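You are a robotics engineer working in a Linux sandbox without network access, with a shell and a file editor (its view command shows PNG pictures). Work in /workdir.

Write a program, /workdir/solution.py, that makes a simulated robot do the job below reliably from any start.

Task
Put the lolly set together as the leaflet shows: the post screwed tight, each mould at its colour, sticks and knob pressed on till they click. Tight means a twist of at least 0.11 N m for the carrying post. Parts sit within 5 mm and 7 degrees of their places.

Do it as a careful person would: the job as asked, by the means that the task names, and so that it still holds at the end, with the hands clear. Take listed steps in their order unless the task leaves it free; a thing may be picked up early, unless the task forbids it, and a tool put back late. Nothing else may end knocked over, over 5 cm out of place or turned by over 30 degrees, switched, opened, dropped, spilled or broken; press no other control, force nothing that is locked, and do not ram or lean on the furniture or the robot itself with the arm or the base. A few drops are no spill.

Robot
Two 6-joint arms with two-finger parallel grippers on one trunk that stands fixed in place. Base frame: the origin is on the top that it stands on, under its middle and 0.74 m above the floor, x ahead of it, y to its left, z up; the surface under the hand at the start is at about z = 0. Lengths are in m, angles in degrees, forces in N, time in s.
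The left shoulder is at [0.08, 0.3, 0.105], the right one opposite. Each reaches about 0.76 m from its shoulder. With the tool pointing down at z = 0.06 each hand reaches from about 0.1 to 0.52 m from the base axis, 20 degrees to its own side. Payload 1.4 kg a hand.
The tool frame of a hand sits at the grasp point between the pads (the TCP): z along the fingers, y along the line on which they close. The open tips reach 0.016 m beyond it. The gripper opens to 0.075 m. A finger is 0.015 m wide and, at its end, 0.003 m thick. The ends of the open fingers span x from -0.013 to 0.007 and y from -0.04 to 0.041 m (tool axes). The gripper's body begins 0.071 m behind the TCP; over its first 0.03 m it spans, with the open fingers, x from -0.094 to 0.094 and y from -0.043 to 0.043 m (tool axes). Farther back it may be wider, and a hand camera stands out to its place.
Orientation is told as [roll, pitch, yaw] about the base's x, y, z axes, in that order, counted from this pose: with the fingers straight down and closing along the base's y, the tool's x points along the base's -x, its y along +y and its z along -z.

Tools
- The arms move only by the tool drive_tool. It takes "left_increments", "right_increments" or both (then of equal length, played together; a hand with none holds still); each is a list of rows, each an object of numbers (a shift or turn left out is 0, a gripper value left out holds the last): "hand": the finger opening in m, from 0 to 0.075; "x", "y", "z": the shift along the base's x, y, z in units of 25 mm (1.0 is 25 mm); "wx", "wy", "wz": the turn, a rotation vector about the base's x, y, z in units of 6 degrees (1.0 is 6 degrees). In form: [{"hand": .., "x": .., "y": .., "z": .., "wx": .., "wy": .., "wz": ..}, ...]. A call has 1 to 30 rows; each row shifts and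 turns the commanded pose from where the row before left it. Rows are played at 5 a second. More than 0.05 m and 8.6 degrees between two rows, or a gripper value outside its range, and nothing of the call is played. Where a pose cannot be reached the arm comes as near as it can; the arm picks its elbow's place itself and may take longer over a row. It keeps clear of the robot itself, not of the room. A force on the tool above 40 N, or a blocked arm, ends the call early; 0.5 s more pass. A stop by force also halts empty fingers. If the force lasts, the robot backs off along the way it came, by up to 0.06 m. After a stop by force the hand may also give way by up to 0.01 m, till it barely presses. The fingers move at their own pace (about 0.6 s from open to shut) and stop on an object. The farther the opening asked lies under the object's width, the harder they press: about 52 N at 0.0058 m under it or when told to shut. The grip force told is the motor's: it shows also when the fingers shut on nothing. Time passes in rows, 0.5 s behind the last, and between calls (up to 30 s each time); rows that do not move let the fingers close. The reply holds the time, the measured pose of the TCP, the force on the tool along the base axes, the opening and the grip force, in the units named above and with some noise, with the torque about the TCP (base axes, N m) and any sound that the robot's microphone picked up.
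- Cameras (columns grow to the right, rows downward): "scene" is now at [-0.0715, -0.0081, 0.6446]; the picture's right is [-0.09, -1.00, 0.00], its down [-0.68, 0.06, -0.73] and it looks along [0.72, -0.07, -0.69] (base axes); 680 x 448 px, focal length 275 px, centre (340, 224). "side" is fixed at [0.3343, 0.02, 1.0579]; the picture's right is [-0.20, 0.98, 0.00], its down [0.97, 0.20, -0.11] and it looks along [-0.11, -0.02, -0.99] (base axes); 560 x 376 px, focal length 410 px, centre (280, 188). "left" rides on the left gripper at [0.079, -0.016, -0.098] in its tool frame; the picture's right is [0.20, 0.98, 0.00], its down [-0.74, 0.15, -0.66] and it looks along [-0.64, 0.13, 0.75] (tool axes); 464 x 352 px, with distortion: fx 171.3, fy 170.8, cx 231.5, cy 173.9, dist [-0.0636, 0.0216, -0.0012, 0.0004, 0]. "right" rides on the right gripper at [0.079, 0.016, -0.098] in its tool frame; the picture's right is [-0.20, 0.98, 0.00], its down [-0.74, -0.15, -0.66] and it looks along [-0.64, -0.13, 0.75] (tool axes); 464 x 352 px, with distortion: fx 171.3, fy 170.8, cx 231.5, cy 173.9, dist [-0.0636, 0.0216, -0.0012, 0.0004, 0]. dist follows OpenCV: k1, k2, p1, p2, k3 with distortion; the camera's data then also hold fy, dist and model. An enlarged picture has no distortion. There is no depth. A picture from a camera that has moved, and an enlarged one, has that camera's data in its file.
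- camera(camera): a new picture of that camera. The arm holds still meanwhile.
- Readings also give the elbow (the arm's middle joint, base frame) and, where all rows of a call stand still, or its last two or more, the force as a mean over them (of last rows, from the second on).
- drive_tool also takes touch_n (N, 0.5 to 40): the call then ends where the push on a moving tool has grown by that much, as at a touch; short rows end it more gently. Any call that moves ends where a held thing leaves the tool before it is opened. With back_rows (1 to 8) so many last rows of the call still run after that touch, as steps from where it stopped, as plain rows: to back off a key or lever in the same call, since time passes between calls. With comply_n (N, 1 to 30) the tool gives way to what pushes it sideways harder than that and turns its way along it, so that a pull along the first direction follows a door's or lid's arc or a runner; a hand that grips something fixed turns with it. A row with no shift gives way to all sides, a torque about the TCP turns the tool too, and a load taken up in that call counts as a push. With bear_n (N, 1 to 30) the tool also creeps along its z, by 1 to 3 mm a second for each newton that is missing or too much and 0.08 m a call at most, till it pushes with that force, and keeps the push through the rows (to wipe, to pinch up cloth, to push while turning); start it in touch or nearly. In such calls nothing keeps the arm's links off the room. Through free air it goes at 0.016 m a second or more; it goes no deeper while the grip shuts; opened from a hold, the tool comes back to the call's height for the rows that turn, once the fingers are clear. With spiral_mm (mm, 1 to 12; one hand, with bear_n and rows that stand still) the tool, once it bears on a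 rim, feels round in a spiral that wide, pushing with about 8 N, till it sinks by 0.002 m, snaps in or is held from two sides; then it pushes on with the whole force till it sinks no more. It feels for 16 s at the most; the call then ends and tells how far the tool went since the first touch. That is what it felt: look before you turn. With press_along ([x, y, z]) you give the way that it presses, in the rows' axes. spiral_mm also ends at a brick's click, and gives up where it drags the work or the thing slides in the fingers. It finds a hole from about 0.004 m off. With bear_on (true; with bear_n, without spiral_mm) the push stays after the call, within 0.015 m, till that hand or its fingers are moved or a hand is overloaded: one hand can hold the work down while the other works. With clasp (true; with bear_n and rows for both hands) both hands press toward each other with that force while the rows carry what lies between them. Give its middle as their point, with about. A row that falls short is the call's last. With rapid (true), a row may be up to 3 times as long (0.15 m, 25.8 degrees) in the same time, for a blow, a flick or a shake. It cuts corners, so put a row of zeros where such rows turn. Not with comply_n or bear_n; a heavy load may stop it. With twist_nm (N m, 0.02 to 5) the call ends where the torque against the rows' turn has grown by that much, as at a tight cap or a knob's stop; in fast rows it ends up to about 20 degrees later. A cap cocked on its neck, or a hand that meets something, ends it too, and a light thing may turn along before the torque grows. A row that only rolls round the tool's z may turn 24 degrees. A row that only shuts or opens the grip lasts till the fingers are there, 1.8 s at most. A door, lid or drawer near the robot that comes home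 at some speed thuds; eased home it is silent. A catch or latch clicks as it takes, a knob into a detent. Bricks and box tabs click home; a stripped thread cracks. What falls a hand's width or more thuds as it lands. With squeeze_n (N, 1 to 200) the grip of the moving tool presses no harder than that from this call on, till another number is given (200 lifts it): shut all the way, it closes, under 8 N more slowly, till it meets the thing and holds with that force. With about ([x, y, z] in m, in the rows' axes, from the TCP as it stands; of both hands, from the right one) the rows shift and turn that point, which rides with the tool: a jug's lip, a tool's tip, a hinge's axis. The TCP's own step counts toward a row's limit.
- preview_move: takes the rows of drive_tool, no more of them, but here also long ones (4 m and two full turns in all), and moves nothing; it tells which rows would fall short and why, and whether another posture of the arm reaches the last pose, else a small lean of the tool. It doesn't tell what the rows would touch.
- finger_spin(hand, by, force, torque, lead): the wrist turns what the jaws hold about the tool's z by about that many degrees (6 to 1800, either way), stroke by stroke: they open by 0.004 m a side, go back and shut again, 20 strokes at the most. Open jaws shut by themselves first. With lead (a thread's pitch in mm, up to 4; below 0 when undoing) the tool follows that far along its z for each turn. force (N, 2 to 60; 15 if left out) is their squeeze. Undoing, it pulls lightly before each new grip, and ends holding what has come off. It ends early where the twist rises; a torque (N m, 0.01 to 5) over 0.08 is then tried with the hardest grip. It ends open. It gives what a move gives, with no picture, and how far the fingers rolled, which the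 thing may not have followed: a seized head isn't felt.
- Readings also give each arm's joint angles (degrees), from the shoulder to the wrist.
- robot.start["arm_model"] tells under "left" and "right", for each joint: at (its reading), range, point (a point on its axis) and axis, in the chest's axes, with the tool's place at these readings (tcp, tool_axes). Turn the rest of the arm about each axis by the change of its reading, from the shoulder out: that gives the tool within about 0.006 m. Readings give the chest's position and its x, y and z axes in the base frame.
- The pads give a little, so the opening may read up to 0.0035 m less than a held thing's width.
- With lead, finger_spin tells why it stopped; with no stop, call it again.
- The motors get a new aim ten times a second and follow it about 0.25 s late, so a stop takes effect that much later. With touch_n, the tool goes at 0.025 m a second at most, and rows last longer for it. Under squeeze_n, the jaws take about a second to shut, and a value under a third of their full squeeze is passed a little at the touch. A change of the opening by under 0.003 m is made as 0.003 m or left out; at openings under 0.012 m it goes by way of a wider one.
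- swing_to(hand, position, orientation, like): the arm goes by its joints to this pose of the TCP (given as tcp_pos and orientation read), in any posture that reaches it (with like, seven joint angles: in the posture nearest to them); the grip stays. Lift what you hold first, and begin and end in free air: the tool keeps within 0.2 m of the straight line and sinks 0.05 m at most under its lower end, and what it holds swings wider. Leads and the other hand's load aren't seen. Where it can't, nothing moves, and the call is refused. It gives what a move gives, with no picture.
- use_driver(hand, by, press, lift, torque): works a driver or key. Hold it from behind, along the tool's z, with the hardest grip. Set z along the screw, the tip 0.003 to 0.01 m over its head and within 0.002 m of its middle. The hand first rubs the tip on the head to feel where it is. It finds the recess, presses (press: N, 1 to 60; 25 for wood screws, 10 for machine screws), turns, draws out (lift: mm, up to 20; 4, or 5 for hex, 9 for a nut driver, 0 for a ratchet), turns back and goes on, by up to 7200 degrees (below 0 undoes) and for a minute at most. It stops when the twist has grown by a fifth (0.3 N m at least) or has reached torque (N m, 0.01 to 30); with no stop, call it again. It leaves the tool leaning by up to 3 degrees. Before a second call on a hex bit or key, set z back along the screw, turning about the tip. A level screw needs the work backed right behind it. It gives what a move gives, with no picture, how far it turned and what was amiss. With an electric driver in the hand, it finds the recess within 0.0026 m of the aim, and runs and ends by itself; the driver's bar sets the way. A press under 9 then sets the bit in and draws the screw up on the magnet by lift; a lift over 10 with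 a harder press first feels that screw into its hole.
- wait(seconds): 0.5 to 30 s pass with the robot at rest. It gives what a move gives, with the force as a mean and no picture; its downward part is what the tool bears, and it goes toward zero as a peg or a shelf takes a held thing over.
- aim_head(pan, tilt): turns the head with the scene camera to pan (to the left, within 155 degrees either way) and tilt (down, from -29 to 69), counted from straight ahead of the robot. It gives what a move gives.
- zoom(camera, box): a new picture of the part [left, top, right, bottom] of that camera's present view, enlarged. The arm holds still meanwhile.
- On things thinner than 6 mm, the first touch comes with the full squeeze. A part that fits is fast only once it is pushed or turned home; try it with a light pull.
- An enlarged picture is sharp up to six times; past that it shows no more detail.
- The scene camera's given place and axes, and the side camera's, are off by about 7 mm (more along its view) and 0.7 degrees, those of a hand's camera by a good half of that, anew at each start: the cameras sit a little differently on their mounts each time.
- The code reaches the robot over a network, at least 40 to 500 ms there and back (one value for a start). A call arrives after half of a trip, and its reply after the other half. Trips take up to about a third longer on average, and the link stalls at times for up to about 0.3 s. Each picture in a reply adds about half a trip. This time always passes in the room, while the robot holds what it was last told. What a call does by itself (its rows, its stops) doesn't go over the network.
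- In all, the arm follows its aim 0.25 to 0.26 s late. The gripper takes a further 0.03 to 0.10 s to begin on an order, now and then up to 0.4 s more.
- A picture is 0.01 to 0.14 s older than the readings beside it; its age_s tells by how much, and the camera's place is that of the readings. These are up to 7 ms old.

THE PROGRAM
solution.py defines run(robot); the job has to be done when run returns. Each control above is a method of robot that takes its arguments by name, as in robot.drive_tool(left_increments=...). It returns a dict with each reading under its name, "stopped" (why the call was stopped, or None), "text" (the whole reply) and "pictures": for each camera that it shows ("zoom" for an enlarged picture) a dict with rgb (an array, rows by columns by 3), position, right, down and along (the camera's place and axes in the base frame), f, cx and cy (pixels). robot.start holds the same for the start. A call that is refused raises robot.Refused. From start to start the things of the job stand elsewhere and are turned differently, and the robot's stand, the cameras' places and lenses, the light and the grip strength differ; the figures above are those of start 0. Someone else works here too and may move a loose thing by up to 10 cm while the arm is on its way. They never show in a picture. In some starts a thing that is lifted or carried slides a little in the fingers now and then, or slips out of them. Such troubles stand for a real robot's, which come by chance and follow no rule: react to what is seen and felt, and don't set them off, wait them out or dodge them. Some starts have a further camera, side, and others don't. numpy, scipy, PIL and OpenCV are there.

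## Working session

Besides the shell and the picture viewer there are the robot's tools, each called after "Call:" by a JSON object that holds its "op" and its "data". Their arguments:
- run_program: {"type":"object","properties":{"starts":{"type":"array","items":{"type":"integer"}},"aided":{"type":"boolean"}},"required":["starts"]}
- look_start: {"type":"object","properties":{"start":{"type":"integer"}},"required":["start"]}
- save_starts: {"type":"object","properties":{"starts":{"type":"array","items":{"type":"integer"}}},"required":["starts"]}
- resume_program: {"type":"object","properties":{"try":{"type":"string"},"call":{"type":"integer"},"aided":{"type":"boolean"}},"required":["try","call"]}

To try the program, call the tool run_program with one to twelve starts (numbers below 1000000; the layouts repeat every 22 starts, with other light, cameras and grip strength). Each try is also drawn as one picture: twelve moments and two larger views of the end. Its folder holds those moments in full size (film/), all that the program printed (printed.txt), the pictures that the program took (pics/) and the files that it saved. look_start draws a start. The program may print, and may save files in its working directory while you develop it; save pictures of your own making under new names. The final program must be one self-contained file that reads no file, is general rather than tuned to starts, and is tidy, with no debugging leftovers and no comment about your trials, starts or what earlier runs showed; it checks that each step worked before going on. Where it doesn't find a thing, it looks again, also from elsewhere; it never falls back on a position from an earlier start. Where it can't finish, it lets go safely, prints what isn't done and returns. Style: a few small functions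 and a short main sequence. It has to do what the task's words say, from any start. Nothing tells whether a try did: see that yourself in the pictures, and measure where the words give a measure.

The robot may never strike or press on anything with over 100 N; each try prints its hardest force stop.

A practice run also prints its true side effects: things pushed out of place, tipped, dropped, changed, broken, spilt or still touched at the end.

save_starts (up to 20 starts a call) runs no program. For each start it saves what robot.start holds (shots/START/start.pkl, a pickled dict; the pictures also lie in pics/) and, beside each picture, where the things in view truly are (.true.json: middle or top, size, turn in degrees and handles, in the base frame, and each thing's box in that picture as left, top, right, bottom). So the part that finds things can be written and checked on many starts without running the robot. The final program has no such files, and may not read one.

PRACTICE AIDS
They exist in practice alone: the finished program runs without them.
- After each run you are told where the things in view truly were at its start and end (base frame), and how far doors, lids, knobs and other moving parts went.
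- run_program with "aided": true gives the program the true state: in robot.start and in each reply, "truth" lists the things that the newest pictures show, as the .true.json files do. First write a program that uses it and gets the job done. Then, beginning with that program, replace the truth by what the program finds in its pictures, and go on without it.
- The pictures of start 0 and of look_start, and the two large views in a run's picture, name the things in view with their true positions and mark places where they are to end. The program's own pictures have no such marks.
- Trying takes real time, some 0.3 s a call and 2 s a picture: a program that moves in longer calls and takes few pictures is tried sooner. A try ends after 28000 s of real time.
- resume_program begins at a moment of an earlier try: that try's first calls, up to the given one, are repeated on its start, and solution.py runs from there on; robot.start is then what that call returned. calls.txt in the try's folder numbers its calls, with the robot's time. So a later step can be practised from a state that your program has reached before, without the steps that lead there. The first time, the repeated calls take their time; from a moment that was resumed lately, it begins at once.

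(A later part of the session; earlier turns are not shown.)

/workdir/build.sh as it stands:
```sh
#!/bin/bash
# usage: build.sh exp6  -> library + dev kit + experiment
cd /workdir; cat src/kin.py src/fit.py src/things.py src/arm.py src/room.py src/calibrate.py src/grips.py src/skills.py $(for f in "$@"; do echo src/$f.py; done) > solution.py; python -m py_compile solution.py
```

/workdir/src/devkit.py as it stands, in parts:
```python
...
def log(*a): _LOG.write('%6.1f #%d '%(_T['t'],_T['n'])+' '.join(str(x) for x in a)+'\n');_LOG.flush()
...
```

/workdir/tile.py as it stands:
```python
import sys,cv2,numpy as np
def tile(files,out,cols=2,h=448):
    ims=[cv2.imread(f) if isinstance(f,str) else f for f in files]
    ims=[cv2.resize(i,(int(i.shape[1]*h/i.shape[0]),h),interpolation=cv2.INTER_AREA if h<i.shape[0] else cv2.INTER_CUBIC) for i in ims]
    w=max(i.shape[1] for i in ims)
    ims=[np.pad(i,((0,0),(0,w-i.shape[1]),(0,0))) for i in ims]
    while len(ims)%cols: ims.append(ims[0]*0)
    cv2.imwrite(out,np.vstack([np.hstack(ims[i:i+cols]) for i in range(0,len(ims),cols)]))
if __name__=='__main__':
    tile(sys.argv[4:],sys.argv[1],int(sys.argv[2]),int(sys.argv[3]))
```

```bash
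cd /workdir
L=runs/015_start16/log.txt; grep -v "route" $L | cut -c1-175 | sed -n '7,22p'; echo ...; tail -24 $L | cut -c1-175; cd runs/015_start16; python /workdir/tile.py /tmp/a.png 4 290 d0*.jpg
```

```text
 206.7 #91   slid r z160 [0.7 -0.3 0.3 | 0.1 0.1 0.1] F[ 0.  -0.1 -0.6] M[ 0.03 -0.03  0.01] dq[ 0.1  -0.25  0.37 -0.23  0.18  0.18] w40.0 push 0
 210.7 #92   slid r z110 [2.0 -0.8 5.2 | 0.1 -0.5 -0.1] F[0.1 0.1 0.6] M[ 0.01  0.03 -0.03] dq[ 0.18  0.14  0.83 -0.43  0.21 -0.  ] w40.0 push 0
 221.9 #96   slid r z160 [-1.5 -0.1 -2.1 | -0.1 0.4 0.2] F[1.1 0.  0.2] M[-0.01  0.03  0.02] dq[ 0.   -0.01 -0.31 -0.12 -0.    0.2 ] w23.5 push 0
 224.7 #98 fit held post pic 2 share 0.89 n 127 moved [-1.1 -0.7 -0.2 | -0.5 0.7 -0.0] vs truth [1.4 0.7 -2.4 | -0.6 0.9 -1.4]
 234.9 #103 fit held post pic 3 share 0.93 n 131 moved [-0.1 0.1 0.4 | -0.1 0.3 0.0] vs truth [1.5 2.0 -2.3 | -0.3 0.5 -1.0]
 234.9 #104 fit stand pic 4 share 0.99 n 265 moved [-0.0 0.1 0.4 | 0.0 -0.0 0.0] vs truth [-0.0 0.1 0.4 | 0.0 -0.0 0.0]
 237.7 #105   slid r z192 [-0.5 -1.1 -0.7 | -0.1 0.1 0.0] F[-0.9 -0.2 -1. ] M[0.03 0.01 0.  ] dq[ 0.06  0.12 -0.23 -0.08  0.04  0.08] w23.5 push 0
 241.2 #106   slid r z161 [0.6 -1.4 0.9 | 0.1 -0.0 -0.2] F[0.4 1.7 1. ] M[-0.02  0.01  0.02] dq[ 0.22  0.23 -0.11  0.01  0.07  0.01] w23.5 push 0
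 253.1 #110   slid r z148 [0.2 0.1 2.8 | 0.2 -0.2 -0.0] F[1.1 1.4 1. ] M[ 0.    0.01 -0.01] dq[ 0.01  0.15  0.38 -0.29 -0.02 -0.02] w23.5 push 0
 255.6 #111   slid r z142 [-0.7 0.0 1.4 | -0.0 0.1 -0.1] F[0.6 0.1 1.5] M[-0.08  0.05 -0.02] dq[-0.09  0.06  0.29 -0.4  -0.09 -0.14] w23.8 push 0
 255.6 #111 ([0.331, -0.01, 0.106], -57.0, 0) ([0.331, -0.01, 0.023], -148.0, 0)
 257.9 #112   slid r z143 [-0.2 -0.8 -0.8 | -0.3 0.2 -0.0] F[-1.6 -0.8  2.5] M[ 0.03 -0.03  0.  ] dq[0.04 1.33 1.37 2.85 0.26 0.09] w23.8 push 5
 261.2 #113   slid r z143 [-0.5 -1.8 -0.8 | 0.0 0.0 1.0] F[ 0.5 -0.8  2.9] M[-0.14  0.04  0.06] dq[0.29 1.95 0.46 3.38 0.04 1.13] w23.8 push 5
 263.8 #114   slid r z143 [-0.0 -3.1 -0.7 | -0.2 0.3 0.2] F[-0.1 -1.8  3.1] M[ 0.1  -0.07  0.06] dq[ 0.37  1.72  0.71  1.98 -1.    0.54] w23.8 push 5
 272.5 #117   slid r z143 [-1.8 -0.3 3.8 | 0.3 -0.1 -0.2] F[-3.7 -1.7 -2.5] M[-0.06 -0.04 -0.03] dq[-0.09  0.67 -0.1  -0.1   0.03 -0.34] w43.8 push 0
 284.8 #122   slid r z143 [-2.3 -1.2 -1.7 | -0.4 0.6 0.0] F[-0.6 -0.2  5.7] M[ 0.09 -0.2   0.01] dq[-0.05  1.37  1.03  1.6   1.6  -0.02] w23.8 push 5
...
 559.6 #226   slid r z139 [0.2 0.9 -1.1 | -0.5 0.3 1.1] F[0.1 0.6 4. ] M[-0.04 -0.17  0.06] dq[0.06 0.75 2.06 2.44 0.8  1.04] w24.1 push 5
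 561.3 #227   slid r z139 [0.2 0.9 -1.2 | -0.4 0.3 0.7] F[ 0.6 -0.4  4. ] M[-0.1  -0.12  0.05] dq[0.04 0.87 1.85 2.69 0.31 0.66] w24.1 push 5
 562.9 #228   slid r z139 [-0.6 0.3 -1.3 | -0.2 0.0 0.8] F[-0.7 -1.   3. ] M[-0.18  0.06  0.08] dq[ 0.    1.41  1.05  3.24 -0.05  0.74] w24.1 push 5
 564.6 #229   slid r z139 [-0.4 0.4 -1.3 | -0.2 0.2 0.7] F[-0.9 -2.5  2.9] M[ 0.09 -0.21  0.02] dq[ 0.01  1.28  1.21  2.86 -0.4   0.66] w24.1 push 5
 566.2 #230   slid r z139 [-0.9 0.0 -1.0 | -0.1 -0.0 1.2] F[-0.4 -0.7  3.3] M[-0.18  0.11  0.08] dq[ 0.01  1.76  0.53  3.15 -0.56  1.2 ] w24.1 push 5
 567.9 #231   slid r z139 [-0.8 0.3 -1.1 | -0.2 0.2 0.8] F[-1.  -2.   2.6] M[ 0.04 -0.12  0.07] dq[-0.01  1.41  0.98  2.21 -0.97  0.81] w24.1 push 5
 576.6 #234   slid r z139 [-0.3 0.4 3.4 | 0.3 -0.5 -0.4] F[-2.9 -2.  -3.4] M[ 0.02 -0.02 -0.04] dq[-0.16  0.59 -0.1   0.29 -0.33 -0.54] w44.1 push 0
 583.2 #237   slid r z139 [0.6 -0.2 0.9 | -0.1 -0.1 -0.2] F[0.9 2.  7. ] M[-0.07  0.04  0.01] dq[-0.    1.41  1.43  1.91  1.32 -0.12] w24.1 push 5
 584.9 #238   slid r z139 [0.3 0.3 0.9 | -0.2 -0.0 0.9] F[1.6 1.6 6.3] M[-0.09 -0.24  0.1 ] dq[0.04 0.97 2.1  1.54 1.53 1.03] w24.1 push 5
 586.5 #239   slid r z139 [0.4 0.2 0.7 | -0.3 0.1 1.2] F[0.7 1.1 7.2] M[-0.09 -0.32  0.01] dq[0.13 0.9  2.21 1.78 1.46 1.29] w24.1 push 5
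 588.1 #240   slid r z139 [0.1 0.0 0.7 | -0.1 0.0 1.0] F[1.7 0.4 6.8] M[-0.23 -0.05  0.13] dq[0.16 1.19 1.81 2.45 1.18 1.07] w24.1 push 5
 589.8 #241   slid r z139 [-0.4 0.5 0.5 | -0.1 -0.0 1.7] F[0.8 0.8 6.9] M[-0.15 -0.08  0.24] dq[0.15 1.28 1.65 2.76 1.25 1.62] w24.1 push 5
 591.5 #242   slid r z139 [0.0 -0.1 0.4 | -0.1 -0.1 2.2] F[ 0.3 -1.1  4.1] M[-0.08 -0.1   0.27] dq[0.36 1.47 1.35 3.11 1.27 2.13] w24.1 push 5
 592.7 #243 tight 12 41.93005638560945 F[ 0.3  -0.21  4.18] M[-0.07 -0.08  0.23] dq[0.36 1.47 1.35 3.11 1.27 2.13] w24.1
 599.4 #246   slid r z189 [-0.4 -1.2 0.2 | 0.2 -0.4 -0.0] F[-2.1 -1.1 -1.2] M[ 0.   -0.01  0.04] dq[ 0.01  0.61 -0.8   0.59 -0.12  0.08] w40.0 push 0
 602.3 #248 fit stand pic 5 share 1.00 n 272 moved [0.6 0.1 -0.2 | 0.0 0.0 -5.3] vs truth [-0.5 -0.8 0.2 | 0.0 0.0 -0.3]
 602.3 #248 {'name': 'carrying post', 'centre': [0.335, -0.006, 0.102], 'size': [0.025, 0.025, 0.136], 'yaw': -62.0, 'tilt': 0, 'foot_top_z': [0.034, 0.17]}
 602.3 #248 PLAN knob right cost 1.2 tilt 30 w 0.034 0.5s
 604.6 #249 route r 2 0.1s [  5.  23.  83.  68. -31. -83.]
 613.7 #253 fit knob pic 6 share 0.77 n 51 moved [-0.9 -0.6 0.2 | -0.1 -0.3 1.0] vs truth [-0.9 0.4 0.2 | -0.1 -0.3 1.0]
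 616.2 #254   slid r z96 [-0.4 -0.3 0.1 | -0.0 0.2 -0.1] F[-0.3 -0.1 -0.4] M[ 0.   -0.02  0.01] dq[ 0.04 -0.04  0.1  -0.2  -0.02 -0.07] w49.9 push 0
 619.6 #255   slid r z61 [-1.4 -0.3 1.6 | -0.0 0.2 -0.0] F[-1.3 -0.2  0.4] M[-0.02  0.06  0.  ] dq[ 0.02  0.22  0.05 -0.47 -0.01  0.02] w49.9 push 0
 627.5 #258   slid r z96 [-1.1 -0.5 -5.5 | -0.0 0.8 -0.0] F[ 0.1  0.3 -1. ] M[-0.01  0.03 -0.02] dq[ 0.09 -0.54 -0.47  0.21  0.06  0.05] w32.8 push 0
 633.2 #261 fit held knob pic 7 share 0.27 n 17 moved [-0.2 -0.3 0.2 | -0.2 0.2 -0.0] vs truth [-1.3 -0.6 -0.1 | -0.4 0.3 1.3]
```

View /tmp/a.png

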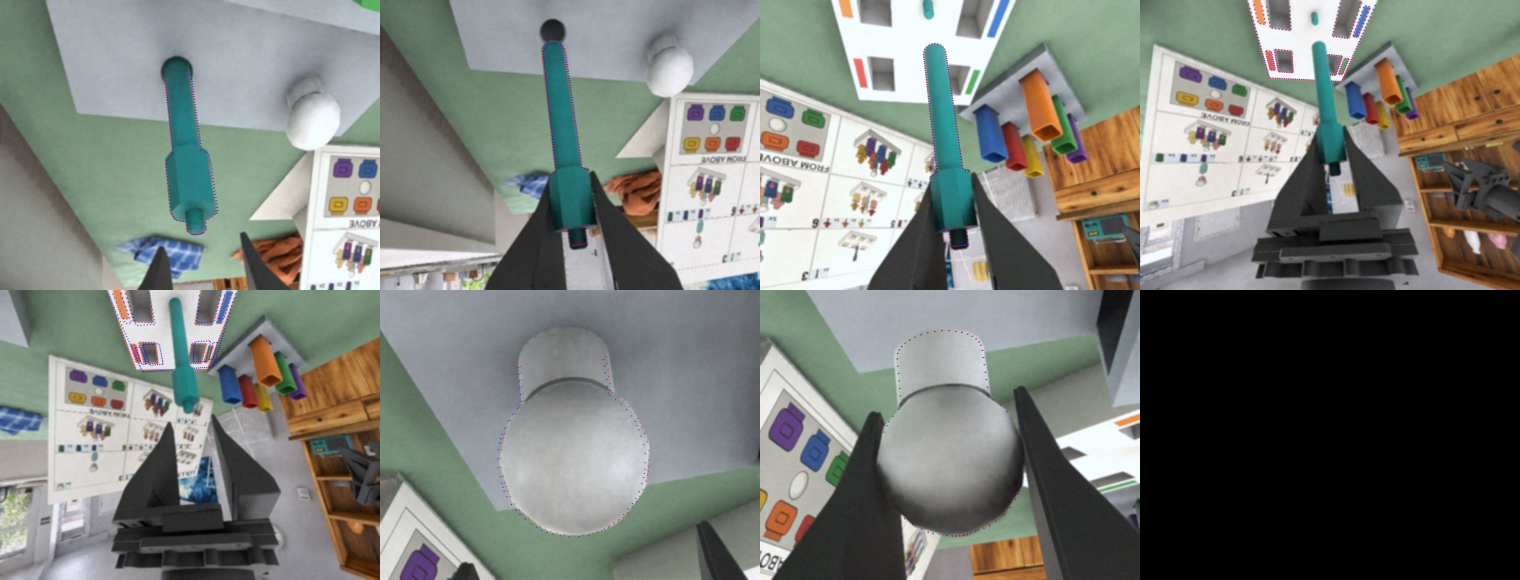

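```bash
cd /workdir && cat build.sh && wc -l src/*.py && cat src/kin.py src/fit.py
```

```text
#!/bin/bash
# usage: build.sh exp6  -> library + dev kit + experiment
cd /workdir; cat src/kin.py src/fit.py src/things.py src/arm.py src/room.py src/calibrate.py src/grips.py src/skills.py $(for f in "$@"; do echo src/$f.py; done) > solution.py; python -m py_compile solution.py
  167 src/arm.py
   82 src/calibrate.py
   38 src/devkit.py
   38 src/exp1.py
   30 src/exp10.py
   36 src/exp2.py
   34 src/exp3.py
   12 src/exp4.py
   14 src/exp5.py
   29 src/exp6.py
   27 src/exp7.py
   39 src/exp8.py
   15 src/exp9.py
   38 src/expbase.py
   33 src/expkit.py
  215 src/fit.py
   95 src/grips.py
  133 src/kin.py
  103 src/room.py
  146 src/skills.py
   54 src/things.py
 1378 total
import functools
import heapq
import itertools

import cv2
import numpy as np
from scipy.optimize import least_squares
from scipy.spatial import ConvexHull, cKDTree
from scipy.spatial.distance import cdist
from scipy.spatial.transform import Rotation

# ---------------------------------------------------------------- geometry

UP = np.array([0.0, 0.0, 1.0])


def unit(v):
    v = np.asarray(v, float)
    return v / np.maximum(np.linalg.norm(v, axis=-1, keepdims=True), 1e-12)


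def rot(vector):
    """Rotation matrix of a rotation vector in radians."""
    return cv2.Rodrigues(np.asarray(vector, float))[0]


def rotvec(t):
    return Rotation.from_matrix(t[:3, :3]).as_rotvec()


def pose(position=(0, 0, 0), rotation=None):
    t = np.eye(4)
    t[:3, 3] = position
    if rotation is not None:
        t[:3, :3] = rotation[:3, :3]
    return t


def shift(x=0.0, y=0.0, z=0.0):
    return pose((x, y, z))


def raised(t, height):
    return shift(z=height) @ t


def turn(axis, degrees):
    i = "xyz".index(axis)
    j, k = (i + 1) % 3, (i + 2) % 3
    t, a = np.eye(4), np.radians(degrees)
    t[j, j] = t[k, k] = np.cos(a)
    t[k, j], t[j, k] = np.sin(a), -np.sin(a)
    return t


def inv(t):
    return pose(-t[:3, :3].T @ t[:3, 3], t[:3, :3].T)


def apply(t, points):
    return np.asarray(points, float) @ t[:3, :3].T + t[:3, 3]


def step_between(a, b):
    """Shift (m) and turn (rad), along the base's axes, that take pose a to pose b."""
    return np.r_[b[:3, 3] - a[:3, 3], rotvec(b[:3, :3] @ a[:3, :3].T)]


def stepped(a, step):
    return pose(a[:3, 3] + step[:3], rot(step[3:]) @ a[:3, :3])


def yaw_of(t):
    return np.degrees(np.arctan2(t[1, 0], t[0, 0]))


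def tilt_of(t):
    return np.degrees(np.arccos(np.clip(t[2, 2], -1, 1)))


def wrap(degrees, period=360):
    return (degrees + period / 2) % period - period / 2


DOWN = turn("y", 180)

# ---------------------------------------------------------------- arm model

UPPER_ARM, FOREARM, WRIST_DROP = 0.264, (0.245, 0.06), 0.074
SHOULDER = shift(0.02, 0, 0.105)
FLANGE = shift(-0.044, 0, -0.1663) @ DOWN
JOINT_RANGE = np.array([[-148, 148], [-88, 118], [2, 175], [-88, 88], [-88, 88], [-118, 118]], float)


def link_frames(base, q):
    """Frames of shoulder, elbow, wrist, wrist centre and tool at the joint angles q (degrees)."""
    shoulder = base @ turn("z", q[0]) @ SHOULDER @ turn("y", q[1])
    elbow = shoulder @ shift(z=UPPER_ARM) @ turn("y", q[2] - 90)
    wrist = elbow @ shift(FOREARM[0], 0, FOREARM[1]) @ turn("y", q[3] - 90)
    centre = wrist @ shift(z=-WRIST_DROP) @ turn("x", -q[4])
    return shoulder, elbow, wrist, centre, centre @ turn("z", -q[5]) @ FLANGE


def forward(base, q):
    return link_frames(base, q)[-1]


def inverse(base, tool):
    """Joint angles for a pose of the tool; None where it lies beyond the arm's length."""
    centre = inv(base) @ tool @ inv(FLANGE)
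    yaw = np.degrees(np.arctan2(centre[1, 3], centre[0, 3]))
    m = inv(SHOULDER) @ turn("z", -yaw) @ centre
    pitch = np.arctan2(m[0, 2], m[2, 2])
    x, z = m[0, 3] + WRIST_DROP * np.sin(pitch), m[2, 3] + WRIST_DROP * np.cos(pitch)
    fore = np.hypot(*FOREARM)
    c = (x * x + z * z - UPPER_ARM ** 2 - fore ** 2) / (2 * UPPER_ARM * fore)
    if abs(c) >= 1:
        return None
    bend = np.arccos(c)
    lean = np.arctan2(x, z) - np.arctan2(fore * np.sin(bend), UPPER_ARM + fore * c)
    elbow = bend + np.arctan2(FOREARM[1], FOREARM[0])
    angles = [lean, elbow, pitch + np.pi - lean - elbow, np.arcsin(m[1, 2]), -np.arctan2(m[1, 0], m[1, 1])]
    return np.r_[yaw, wrap(np.degrees(angles))]


def margin(q):
    """Degrees that the joints keep from their ends."""
    return -90.0 if q is None else np.minimum(q - JOINT_RANGE[:, 0], JOINT_RANGE[:, 1] - q).min()


def read_pose(reply, side):
    r = Rotation.from_euler("xyz", reply[side + "_orientation"], degrees=True).as_matrix()
    return pose(reply[side + "_tcp_pos"], r @ DOWN[:3, :3])

# ---------------------------------------------------------------- shapes and how they are fitted to pictures


def box(x, y, z):
    return np.array([(a, b, c) for a in x for b in y for c in z], float)


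def ring(radius, z, sides=24):
    a = 2 * np.pi * np.arange(sides) / sides
    return np.c_[radius * np.cos(a), radius * np.sin(a), np.full(sides, z)]


def oblong(length, width, z, corner=0.0, at=(0, 0)):
    """Outline, counter-clockwise, of a level rectangle with rounded corners."""
    points = []
    for k, (sx, sy) in enumerate([(1, 1), (-1, 1), (-1, -1), (1, -1)]):
        for a in np.linspace(0, np.pi / 2, 5 if corner else 1) + k * np.pi / 2:
            points.append((at[0] + sx * (length / 2 - corner) + corner * np.cos(a),
                           at[1] + sy * (width / 2 - corner) + corner * np.sin(a), z))
    return np.array(points)


def along(a, b, spacing):
    n = max(1, int(round(np.linalg.norm(b - a) / spacing)))
    return a + (b - a) * ((np.arange(n) + 0.5) / n)[:, None]


def dotted(triangle, spacing):
    n = int(np.linalg.norm(triangle - np.roll(triangle, 1, 0), axis=1).max() / spacing) + 1
    i, j = np.triu_indices(n + 1)
    return np.c_[i, j - i, n - j] / n @ triangle


def thinned(points, spacing):
    return points[np.unique(np.round(points / spacing), axis=0, return_index=True)[1]]


class Shape:
    """A thing as convex pieces (mm), with the outlines of its bright top faces (holes run clockwise)."""

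    def __init__(self, pieces, faces=(), spacing=3.0, silhouette=True):
        self.pieces = [np.vstack(p) / 1000 for p in pieces]
        self.planes, edges, skin = [], [], []
        for corners in self.pieces:
            hull = ConvexHull(corners)
            skin += [dotted(corners[triangle], spacing / 1500) for triangle in hull.simplices]
            self.planes.append(np.unique(hull.equations.round(7), axis=0))
            for i, neighbours in enumerate(hull.neighbors):
                for k, j in enumerate(neighbours):
                    n, m = hull.equations[i, :3], hull.equations[j, :3]
                    if j > i and n @ m < 0.99999:
                        a, b = corners[np.delete(hull.simplices[i], k)]
                        edges += [(p, unit(b - a), n, m, n + m) for p in along(a, b, spacing / 1000)]
        self.skin = thinned(np.vstack(skin), max(spacing, 3) / 1000)
        edges = edges if silhouette else []
        self.drawn = np.zeros(len(edges), bool)
        for outline in faces:
            for a, b in zip(outline / 1000, np.roll(outline, -1, 0) / 1000):
                t = unit(b - a)
                edges += [(p, t, UP, -UP, np.cross(t, UP)) for p in along(a, b, spacing / 1000)]
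        self.drawn = np.r_[self.drawn, np.ones(len(edges) - len(self.drawn), bool)]
        if edges:
            self.points, self.tangents, self.first, self.second, self.outward = map(np.array, zip(*edges))
        self.corners, self.tree = np.vstack(self.pieces), cKDTree(self.skin)
        self.low, self.high = self.corners.min(0), self.corners.max(0)
        self.centre = (self.low + self.high) / 2
        self.radius = np.linalg.norm(self.corners - self.centre, axis=1).max()

    def gap(self, points, most):
        """How near points in the shape's own frame come to its skin, up to the most that matters."""
        near = points[((points > self.low - most) & (points < self.high + most)).all(1)]
        return min(most, self.tree.query(near, distance_upper_bound=most)[0].min()) if len(near) else most

    def distance(self, points):
        """How far points in the shape's own frame lie outside it, at the least."""
        return np.min([(points @ p[:, :3].T + p[:, 3]).max(1) for p in self.planes], axis=0)

    def hides(self, eye, points, grow):
        """Which points the shape, grown by so much, hides from the eye (all in its own frame)."""
        hidden = np.zeros(len(points), bool)
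        for p in self.planes:
            start = p[:, :3] @ eye + p[:, 3] - grow
            rate = (points - eye) @ p[:, :3].T
            t = -start / np.where(np.abs(rate) < 1e-12, 1e-12, rate)
            enter = np.where(rate < 0, t, 0).max(1)
            hidden |= enter < np.where(rate >= 0, t, 1).min(1)
        return hidden


class View:
    """A picture without distortion, and the camera's frame in the base's."""

    def __init__(self, picture, frame, white=1.0):
        self.rgb = cv2.GaussianBlur((picture["rgb"] / white).astype(np.float32), (0, 0), 0.8)
        self.f, self.middle = picture["f"], np.array([picture["cx"], picture["cy"]]) - 0.5
        self.size = np.array(self.rgb.shape[1::-1])
        self.frame = frame
        self.blockers = []
        self.maps = {}

    def project(self, points):
        p = apply(inv(self.frame), points)
        return p[..., :2] / np.maximum(p[..., 2:], 1e-3) * self.f + self.middle

    def rays(self, pixels):
        p = (np.asarray(pixels, float) - self.middle) / self.f
        return np.concatenate([p, np.ones_like(p[..., :1])], -1) @ self.frame[:3, :3].T

    def on_level(self, pixels, z):
        rays, eye = self.rays(pixels), self.frame[:3, 3]
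        return eye + rays * (z - eye[2]) / np.minimum(rays[..., 2:], -1e-3)

    def likeness(self, colour):
        if colour not in self.maps:
            self.maps[colour] = likeness(self.rgb, colour).astype(np.float32)
        return self.maps[colour]


def sample(image, pixels):
    p = pixels.astype(np.float32)
    return cv2.remap(image, p[..., 0], p[..., 1], cv2.INTER_LINEAR, borderMode=cv2.BORDER_REPLICATE)


def visible_edges(view, shape, at):
    """Points of the shape's outline that the view shows: index, place, pixel and outward direction."""
    eye = apply(inv(at), view.frame[:3, 3])
    to_eye = eye - shape.points
    front, back = (shape.first * to_eye).sum(1) > 0, (shape.second * to_eye).sum(1) > 0
    index = np.flatnonzero(np.where(shape.drawn, front, front != back))
    local = shape.points[index]
    points = apply(at, local)
    pixels = view.project(points)
    keep = ((pixels > 3) & (pixels < view.size - 4)).all(1)
    beside = local + unit(shape.outward[index]) * 2e-4
    behind = eye + (beside - eye) * np.where(shape.drawn[index], 0.995, 3.0)[:, None]
    keep &= ~shape.hides(eye, behind, 0.0)
    for other, place, grow in view.blockers:
        to_other = inv(place)
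        keep &= ~other.hides(apply(to_other, view.frame[:3, 3]), apply(to_other, points), grow)
    index, points, pixels = index[keep], points[keep], pixels[keep]
    tangent = view.project(points + shape.tangents[index] @ at[:3, :3].T * 1e-3) - pixels
    outward = view.project(points + shape.outward[index] @ at[:3, :3].T * 1e-3) - pixels
    normals = unit(tangent[:, ::-1] * (1, -1))
    return index, points, pixels, normals * np.where((normals * outward).sum(1) < 0, -1, 1)[:, None]


def best_offset(view, colour, pixels, normals, reach):
    """The shift of the whole outline, in pixels, that lays it best on the edges of that colour."""
    stride = max(2.0, reach / 16)
    soft = cv2.GaussianBlur(view.likeness(colour), (0, 0), stride * 0.8)
    grid = np.arange(-reach, reach + 1e-6, stride)
    offsets = np.stack(np.meshgrid(grid, grid), -1).reshape(-1, 1, 2)
    few = slice(None, None, max(1, len(pixels) // 200))
    p, n = pixels[few] + offsets, normals[few] * stride * 1.5
    score = np.clip(sample(soft, p - n) - sample(soft, p + n), -0.1, 0.4).mean(1)
    return offsets[np.argmax(score * (1 - 0.15 * (offsets[:, 0] ** 2).sum(1) / reach ** 2)), 0]


def nearest_edges(view, colour, pixels, normals, drawn, reach):
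    """For each point of an outline, how far out the picture's edge lies, and how clear it is (0 to 1)."""
    s = np.arange(-int(reach) - 4, int(reach) + 5, dtype=float)
    line = pixels[:, None] + normals[:, None] * s[:, None]
    rgb, like = sample(view.rgb, line), sample(view.likeness(colour), line)
    slope = np.linalg.norm(rgb[:, 2:] - rgb[:, :-2], axis=2)
    a, b, c = slope[:, 2:-4], slope[:, 3:-3], slope[:, 4:-2]
    inner, outer = rgb[:, 1:-7].sum(2), rgb[:, 7:-1].sum(2)
    darker = np.clip(6 * (inner - outer) / (inner + 30), 0, 1) * (like[:, 2:-6] > 0.3)
    fades = np.clip(2 * (like[:, 1:-7] - like[:, 7:-1]), 0, 1)
    clear = np.where(drawn[:, None], np.maximum(darker, fades), fades) * np.clip(b / 14, 0, 1) * (b >= a) * (b > c)
    s = s[4:-4]
    best = np.argmax(clear * np.sqrt(b) / (1 + (s / reach) ** 2), axis=1)
    a, b, c, clear = (v[np.arange(len(best)), best] for v in (a, b, c, clear))
    return s[best] + np.clip(0.5 * (c - a) / np.maximum(2 * b - a - c, 1e-3), -0.5, 0.5), clear


class Fit:
    """Where a thing is, the share of its outline that was found, and how many points bear that out."""

    def __init__(self, at, share, count, spread):
        self.at, self.share, self.count, self.spread = at, share, count, spread


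def fit(views, shape, colour, guess, slack, pivot=None, search=0.0, reach=0.004):
    """Move the shape from its guessed pose till its outline lies on the edges that the views show.

    slack is how far the guess may be off (mm and degrees), along and about the axes of the frame pivot."""
    pivot = guess @ pose(shape.centre) if pivot is None else pivot
    held, moved = inv(pivot) @ guess, np.zeros(6)
    prior = np.diag(1 / np.r_[np.array(slack[:3]) / 1000, np.radians(slack[3:])] ** 2)
    rounds = ([None] if search else []) + list(np.geomspace(reach, 0.0007, 9))
    for wide in rounds:
        frame = pivot @ pose(moved[:3], rot(moved[3:]))
        matrix, vector, shown, count = prior.copy(), -prior @ moved, 0, 0
        for view in views:
            index, points, pixels, normals = visible_edges(view, shape, frame @ held)
            if len(index) < 4:
                continue
            scale = view.f / np.median(apply(inv(view.frame), points)[:, 2])
            if wide is None:
                miss = normals @ best_offset(view, colour, pixels, normals, search * scale)
                weight = np.full(len(miss), 0.02)
            else:
                span = max(2.5, wide * scale)
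                miss, clear = nearest_edges(view, colour, pixels, normals, shape.drawn[index], span)
                weight = 0.25 * clear / (1 + (3 * miss / span) ** 2) ** 2 / max(1.0, span / 3)
                shown, count = shown + len(miss), count + np.sum((clear > 0.2) & (np.abs(miss) < span * 0.6))
            axes = pivot[:3, :3].T
            moves = [np.tile(a, (len(points), 1)) for a in axes] + [np.cross(a, points - frame[:3, 3]) for a in axes]
            slopes = ((view.project(points + 1e-5 * np.array(moves)) - pixels) * normals).sum(2) / 1e-5
            matrix += (slopes * weight) @ slopes.T
            vector += (slopes * weight) @ miss
        moved += np.linalg.solve(matrix, vector)
    spread = np.sqrt(np.diag(np.linalg.inv(matrix))) * np.repeat([1000, np.degrees(1)], 3)
    return Fit(pivot @ pose(moved[:3], rot(moved[3:])) @ held, count / max(shown, 1), count, spread)
```

```bash
cd /workdir && cat src/things.py src/arm.py
```

```text
# ---------------------------------------------------------------- the things of the job (mm) and the robot's body

COLUMN, ROW, DECK, POCKET_FLOOR, STUD_TOP = 72, 40, 34, 8, 46
POCKETS = {"red": (-COLUMN, ROW), "orange": (0, ROW), "yellow": (COLUMN, ROW),
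           "green": (-COLUMN, -ROW), "blue": (0, -ROW), "purple": (COLUMN, -ROW)}
STAND = Shape([[box((-110, 110), (-70, 70), (0, DECK))]],
              [oblong(220, 140, DECK)] + [oblong(43, 24.7, DECK, at=p)[::-1] for p in POCKETS.values()]
              + [oblong(36, 8, DECK + 0.2, at=(x, y * 61 / ROW))[::-1] for x, y in POCKETS.values()],
              spacing=4, silhouette=False)
MOULD = Shape([[oblong(38.5, 20, 0, 4.6), oblong(46, 26.8, 88, 7)]], [oblong(41.8, 22.6, 88, 5.6)[::-1]], spacing=2)
STICK = Shape([[oblong(23.6, 11.9, 1, 2.6), oblong(23.6, 11.9, 33.7, 2.6), oblong(17.2, 8.8, 39, 2.5)],
               [oblong(53, 34, 0, 9), oblong(53, 34, 3, 9)],
               [oblong(41, 21.5, 1, 6), oblong(41, 21.5, -4, 6), oblong(37, 18, -6.5, 5)],
               [oblong(11, 3.2, 0, 1), oblong(11, 3.2, -51.8, 1), oblong(6.2, 3.2, -56, 1)]], spacing=1.5)
POST = Shape([[ring(8.1, 0), ring(8.1, 95)], [ring(13, 94.4, 8), ring(13, 124.6, 8)],
              [ring(5, 124), ring(5, 134.6), ring(3.6, 136)]], spacing=2)
KNOB = Shape([[ring(17 * np.cos(a), 28 + 17 * np.sin(a), 20) for a in np.linspace(-1.4, 1.4, 11)],
              [ring(10.5, 0, 20), ring(10.5, 18, 20)]], spacing=2)
LOW_RACK = Shape([[box((-110, 110), (-70, 70), (0, 14))]], spacing=5)
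TALL_RACK = Shape([[box((-110, 110), (-115, 25), (0, 64))], [box((-110, 110), (24, 115), (0, 34))]], spacing=5)

# Hue, half the width of its band, and least saturation.
HUES = {"red": (1, 13, 0.4), "orange": (25, 11, 0.5), "yellow": (45, 12, 0.5), "green": (127, 30, 0.38),
        "teal": (182, 20, 0.4), "blue": (217, 16, 0.42), "purple": (270, 28, 0.3)}


def likeness(rgb, colour):
    """How much each pixel of a white-balanced picture looks like the colour, from 0 to 1."""
    hue, saturation, value = cv2.split(cv2.cvtColor(rgb, cv2.COLOR_RGB2HSV))
    if colour == "white":
        low = rgb.min(2)
        return np.clip(low / np.percentile(low, 98), 0, 1) ** 2
    if colour == "grey":
        bluish = (rgb[..., 2] + 1) / (rgb[..., :2].max(2) + 1)
        return np.clip((bluish - 0.98) / 0.05, 0, 1) * np.clip((0.36 - saturation) / 0.1, 0, 1)
    middle, width, least = HUES[colour]
    return (np.clip(2.5 - 2 * np.abs(wrap(hue - middle)) / width, 0, 1)
            * np.clip(0.5 + (saturation - least) / 0.2, 0, 1) * np.clip((value - 12) / 15, 0, 1))


def white_of(rgb):
    """The colour cast of a picture, from the brightest pixels that are not clipped."""
    pixels = rgb.reshape(-1, 3).astype(np.float32)
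    pixels = pixels[pixels.max(1) < 250]
    white = pixels[pixels.min(1) >= np.percentile(pixels.min(1), 94)].mean(0)
    return white / white.mean()


SHAPES = {"stand": STAND, "post": POST, "knob": KNOB, "low rack": LOW_RACK, "tall rack": TALL_RACK}
COLOURS = {"stand": "white", "post": "teal", "knob": "white", "low rack": "grey", "tall rack": "grey"}
for _colour in POCKETS:
    SHAPES[_colour + " mould"], SHAPES[_colour + " stick"] = MOULD, STICK
    COLOURS[_colour + " mould"] = COLOURS[_colour + " stick"] = _colour

# ---------------------------------------------------------------- an arm, its camera and its errors

PARK = np.array([35, -45, 125, 40, 0, 0], float)
GIVE = np.array([0.74, 0.74, 0.74, 5.9, 6.4, 6.2])  # degrees that each joint yields to a newton metre
SHAKE = np.array([1.0, 1.2, -1.2, 1.2, 1.0, 1.0])
# What the readings leave out, give or take: the joints' offsets and their flex under gravity, shift and turn of the
# hand's camera, shift and lean of the arm's foot (mm and degrees).
ERRORS = np.r_[0, 0, 0, 0, 0, 0, 0.04, 0.03, 0.3, -1.0, 0, 0, 0, 0, 0, 0, 0, 0, -1.5, 0, -0.6]
ERROR_SPREAD = np.r_[1, 1, 1, 4, 3, 3, 0.04, 0.06, 0.15, 0.3, 4, 4, 6, 0.4, 0.4, 0.4, 12, 10, 4, 0.3, 0.4]


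class Trouble(Exception):
    """A step did not work out."""


def camera_frame(picture):
    return pose(picture["position"], np.array([picture["right"], picture["down"], picture["along"]]).T)


def bent(q, errors):
    """By how many degrees the joints truly differ from their readings q."""
    lean = np.radians(q[1:4].sum() - 180)
    pitch = -1.37 * np.sin(lean)
    elbow = 4.57 * np.cos(np.radians(q[1] + q[2] - 103.8)) + pitch
    shoulder = 7.43 * np.sin(np.radians(q[1])) + elbow
    side = 0.5 * np.cos(lean) * np.sin(np.radians(q[4]))
    return errors[:6] + np.r_[0, errors[6:10] * (shoulder, elbow, pitch, side), 0]


def zoom_box(picture, frame, points, border=0.15):
    """The part of a camera's picture that shows the points."""
    size = np.array(picture["rgb"].shape[1::-1])
    p = apply(inv(frame), points)
    p = p[:, :2] / np.maximum(p[:, 2:], 0.02)
    p = p * (1 - 0.05 * np.minimum((p ** 2).sum(1, keepdims=True), 2)) * picture["f"] + (picture["cx"], picture["cy"])
    half = size / 2 * np.clip((1 + 2 * border) * (np.ptp(p, axis=0) / size).max(), 1 / 6, 1)
    middle = np.clip((p.min(0) + p.max(0)) / 2, half, size - half)
    return [int(round(v)) for v in np.r_[middle - half, middle + half]]


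class Arm:
    """One arm. Its poses are true ones: the errors of its readings are taken off."""

    def __init__(self, robot, side):
        self.robot, self.side = robot, side
        self.base = shift(0.06, 0.3 if side == "left" else -0.3)
        self.reply, self.lens, self.push = robot.start, robot.start["pictures"][side], 0.0
        self.take_stock()
        self.mount = inv(self.order) @ camera_frame(self.lens)
        self.set_errors(ERRORS)
        self.white, self.clicked, self.other = 1.0, False, None
        self.holds, self.held = None, None
        self.park = PARK * (1 if side == "left" else -1, 1, 1, 1, 1, 1)

    def joints(self):
        return inverse(self.base, read_pose(self.reply, self.side))

    def width(self):
        return self.reply[self.side + "_width"]

    def set_errors(self, errors):
        self.errors = errors
        self.camera = self.mount @ pose(errors[10:13] / 1000, rot(np.radians(errors[13:16])))
        self.foot = self.base @ pose(errors[16:19] / 1000, rot(np.radians([errors[19], errors[20], 0])))

    def frames(self, q=None):
        q = self.joints() if q is None else q
        return link_frames(self.foot, q + bent(q, self.errors))

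    def tool(self, q=None):
        return self.frames(q)[-1]

    def eye(self, q=None):
        return self.tool(q) @ self.camera

    def solve(self, tool, least=2.0):
        """The readings at which the tool is truly at this pose; None where it cannot get."""
        true = inverse(self.foot, tool)
        if margin(true) < least:
            return None
        q = true - bent(true - bent(true, self.errors), self.errors)
        return q if margin(q) >= least else None

    def need(self, tool):
        q = self.solve(tool, 0.0)
        if q is None:
            raise Trouble("a pose is out of the %s arm's reach" % self.side)
        return q

    def levers(self, q):
        """How far the tool sinks, in metres a radian, as each joint turns."""
        return (forward(self.base, q)[2, 3] - np.array([forward(self.base, q + e)[2, 3] for e in np.eye(6) * 0.1])) / np.radians(0.1)

    def leaning(self, q, push):
        """The pose to order for the soft joints to stay at q while the tool pushes straight down with so many newtons."""
        return forward(self.base, q + push * self.levers(q) * GIVE if push else q)

    def take_stock(self):
        self.aim = self.joints()
        self.order = self.leaning(self.aim, self.push)

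    def drive(self, rows, **options):
        self.reply = self.robot.drive_tool(**{self.side + "_increments": rows}, **options)
        self.clicked |= "click" in self.reply["text"]
        if self.reply["stopped"] or any("out of reach" in key for key in self.reply):
            self.push = 0.0
            self.take_stock()
            raise Trouble("the %s arm was held up: %s" % (self.side, self.reply["stopped"] or "out of reach"))

    def play(self, postures, push=None):
        """Run through joint postures, one a row, while the downward push changes to a new value."""
        rows, pushes = [], np.linspace(self.push, self.push if push is None else push, len(postures) + 1)[1:]
        for self.aim, self.push in zip(postures, pushes):
            step = step_between(self.order, self.leaning(self.aim, self.push))
            parts = int(max(np.linalg.norm(step[:3]) / 0.045, np.linalg.norm(step[3:]) / 0.14)) + 1
            values = np.r_[step[:3] / 0.025, np.degrees(step[3:]) / 6] / parts
            rows += [dict(zip(("x", "y", "z", "wx", "wy", "wz"), values.tolist()))] * parts
            self.order = stepped(self.order, step)
        for first in range(0, len(rows), 30):
            self.drive(rows[first:first + 30])

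    def swing(self, goal):
        """Go by the joints to a posture, starting and ending gently."""
        start = self.aim
        far = np.linalg.norm(self.tool(goal)[:3, 3] - self.tool(start)[:3, 3])
        rows = int(max(np.abs(goal - start).max() / 4, far / 0.02)) + 2
        self.play([start + (goal - start) * (1 - np.cos(np.pi * k / rows)) / 2 for k in range(1, rows + 1)])

    def follow(self, tools, pace=0.005, shake=0.0, push=None):
        """Go straight from pose to pose, so many metres a row. Shaking frees the joints from their friction."""
        line = []
        for start, end in zip([self.tool(self.aim)] + tools, tools):
            step = step_between(start, end)
            rows = int(max(np.linalg.norm(step[:3]), 0.15 * np.linalg.norm(step[3:])) / pace) + 1
            line += [self.need(stepped(start, step * k / rows)) for k in range(1, rows + 1)]
        sizes = np.r_[np.ones(len(line)), np.linspace(0.9, 0.3, 6), 0] * shake if shake else np.zeros(len(line))
        self.play([line[min(k, len(line) - 1)] + SHAKE * size * (-1) ** k for k, size in enumerate(sizes)], push)

    def slide(self, tool, **manner):
        self.follow([tool], **manner)

    def miss(self, tool):
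        step = step_between(self.tool(), tool)
        return np.linalg.norm(step[:3]) + 0.05 * np.linalg.norm(step[3:])

    def settle(self, tool, within=0.0012):
        """Come to rest at a pose in free air, as closely as the joints' friction lets the arm."""
        goal = self.need(tool)
        for _ in range(4):
            self.play([goal + SHAKE * size * (-1) ** k for k, size in enumerate(np.r_[np.linspace(1, 0.2, 10), 0])])
            self.take_stock()
            if self.miss(tool) < within:
                break

    def grip(self, opening):
        self.drive([{"hand": float(np.clip(opening, 0, 0.075))}] + [{}] * 2)

    def snap(self, points, border=0.15):
        """An enlarged picture of the points, and the joint readings at which it was taken."""
        box_ = zoom_box(self.lens, self.eye(), points, border)
        picture = self.robot.zoom(camera=self.side, box=box_)["pictures"]["zoom"]
        return picture, inverse(self.base, camera_frame(picture) @ inv(self.mount))

    def look(self, points, border=0.15):
        picture, q = self.snap(points, border)
        return View(picture, self.eye(q), self.white)
```

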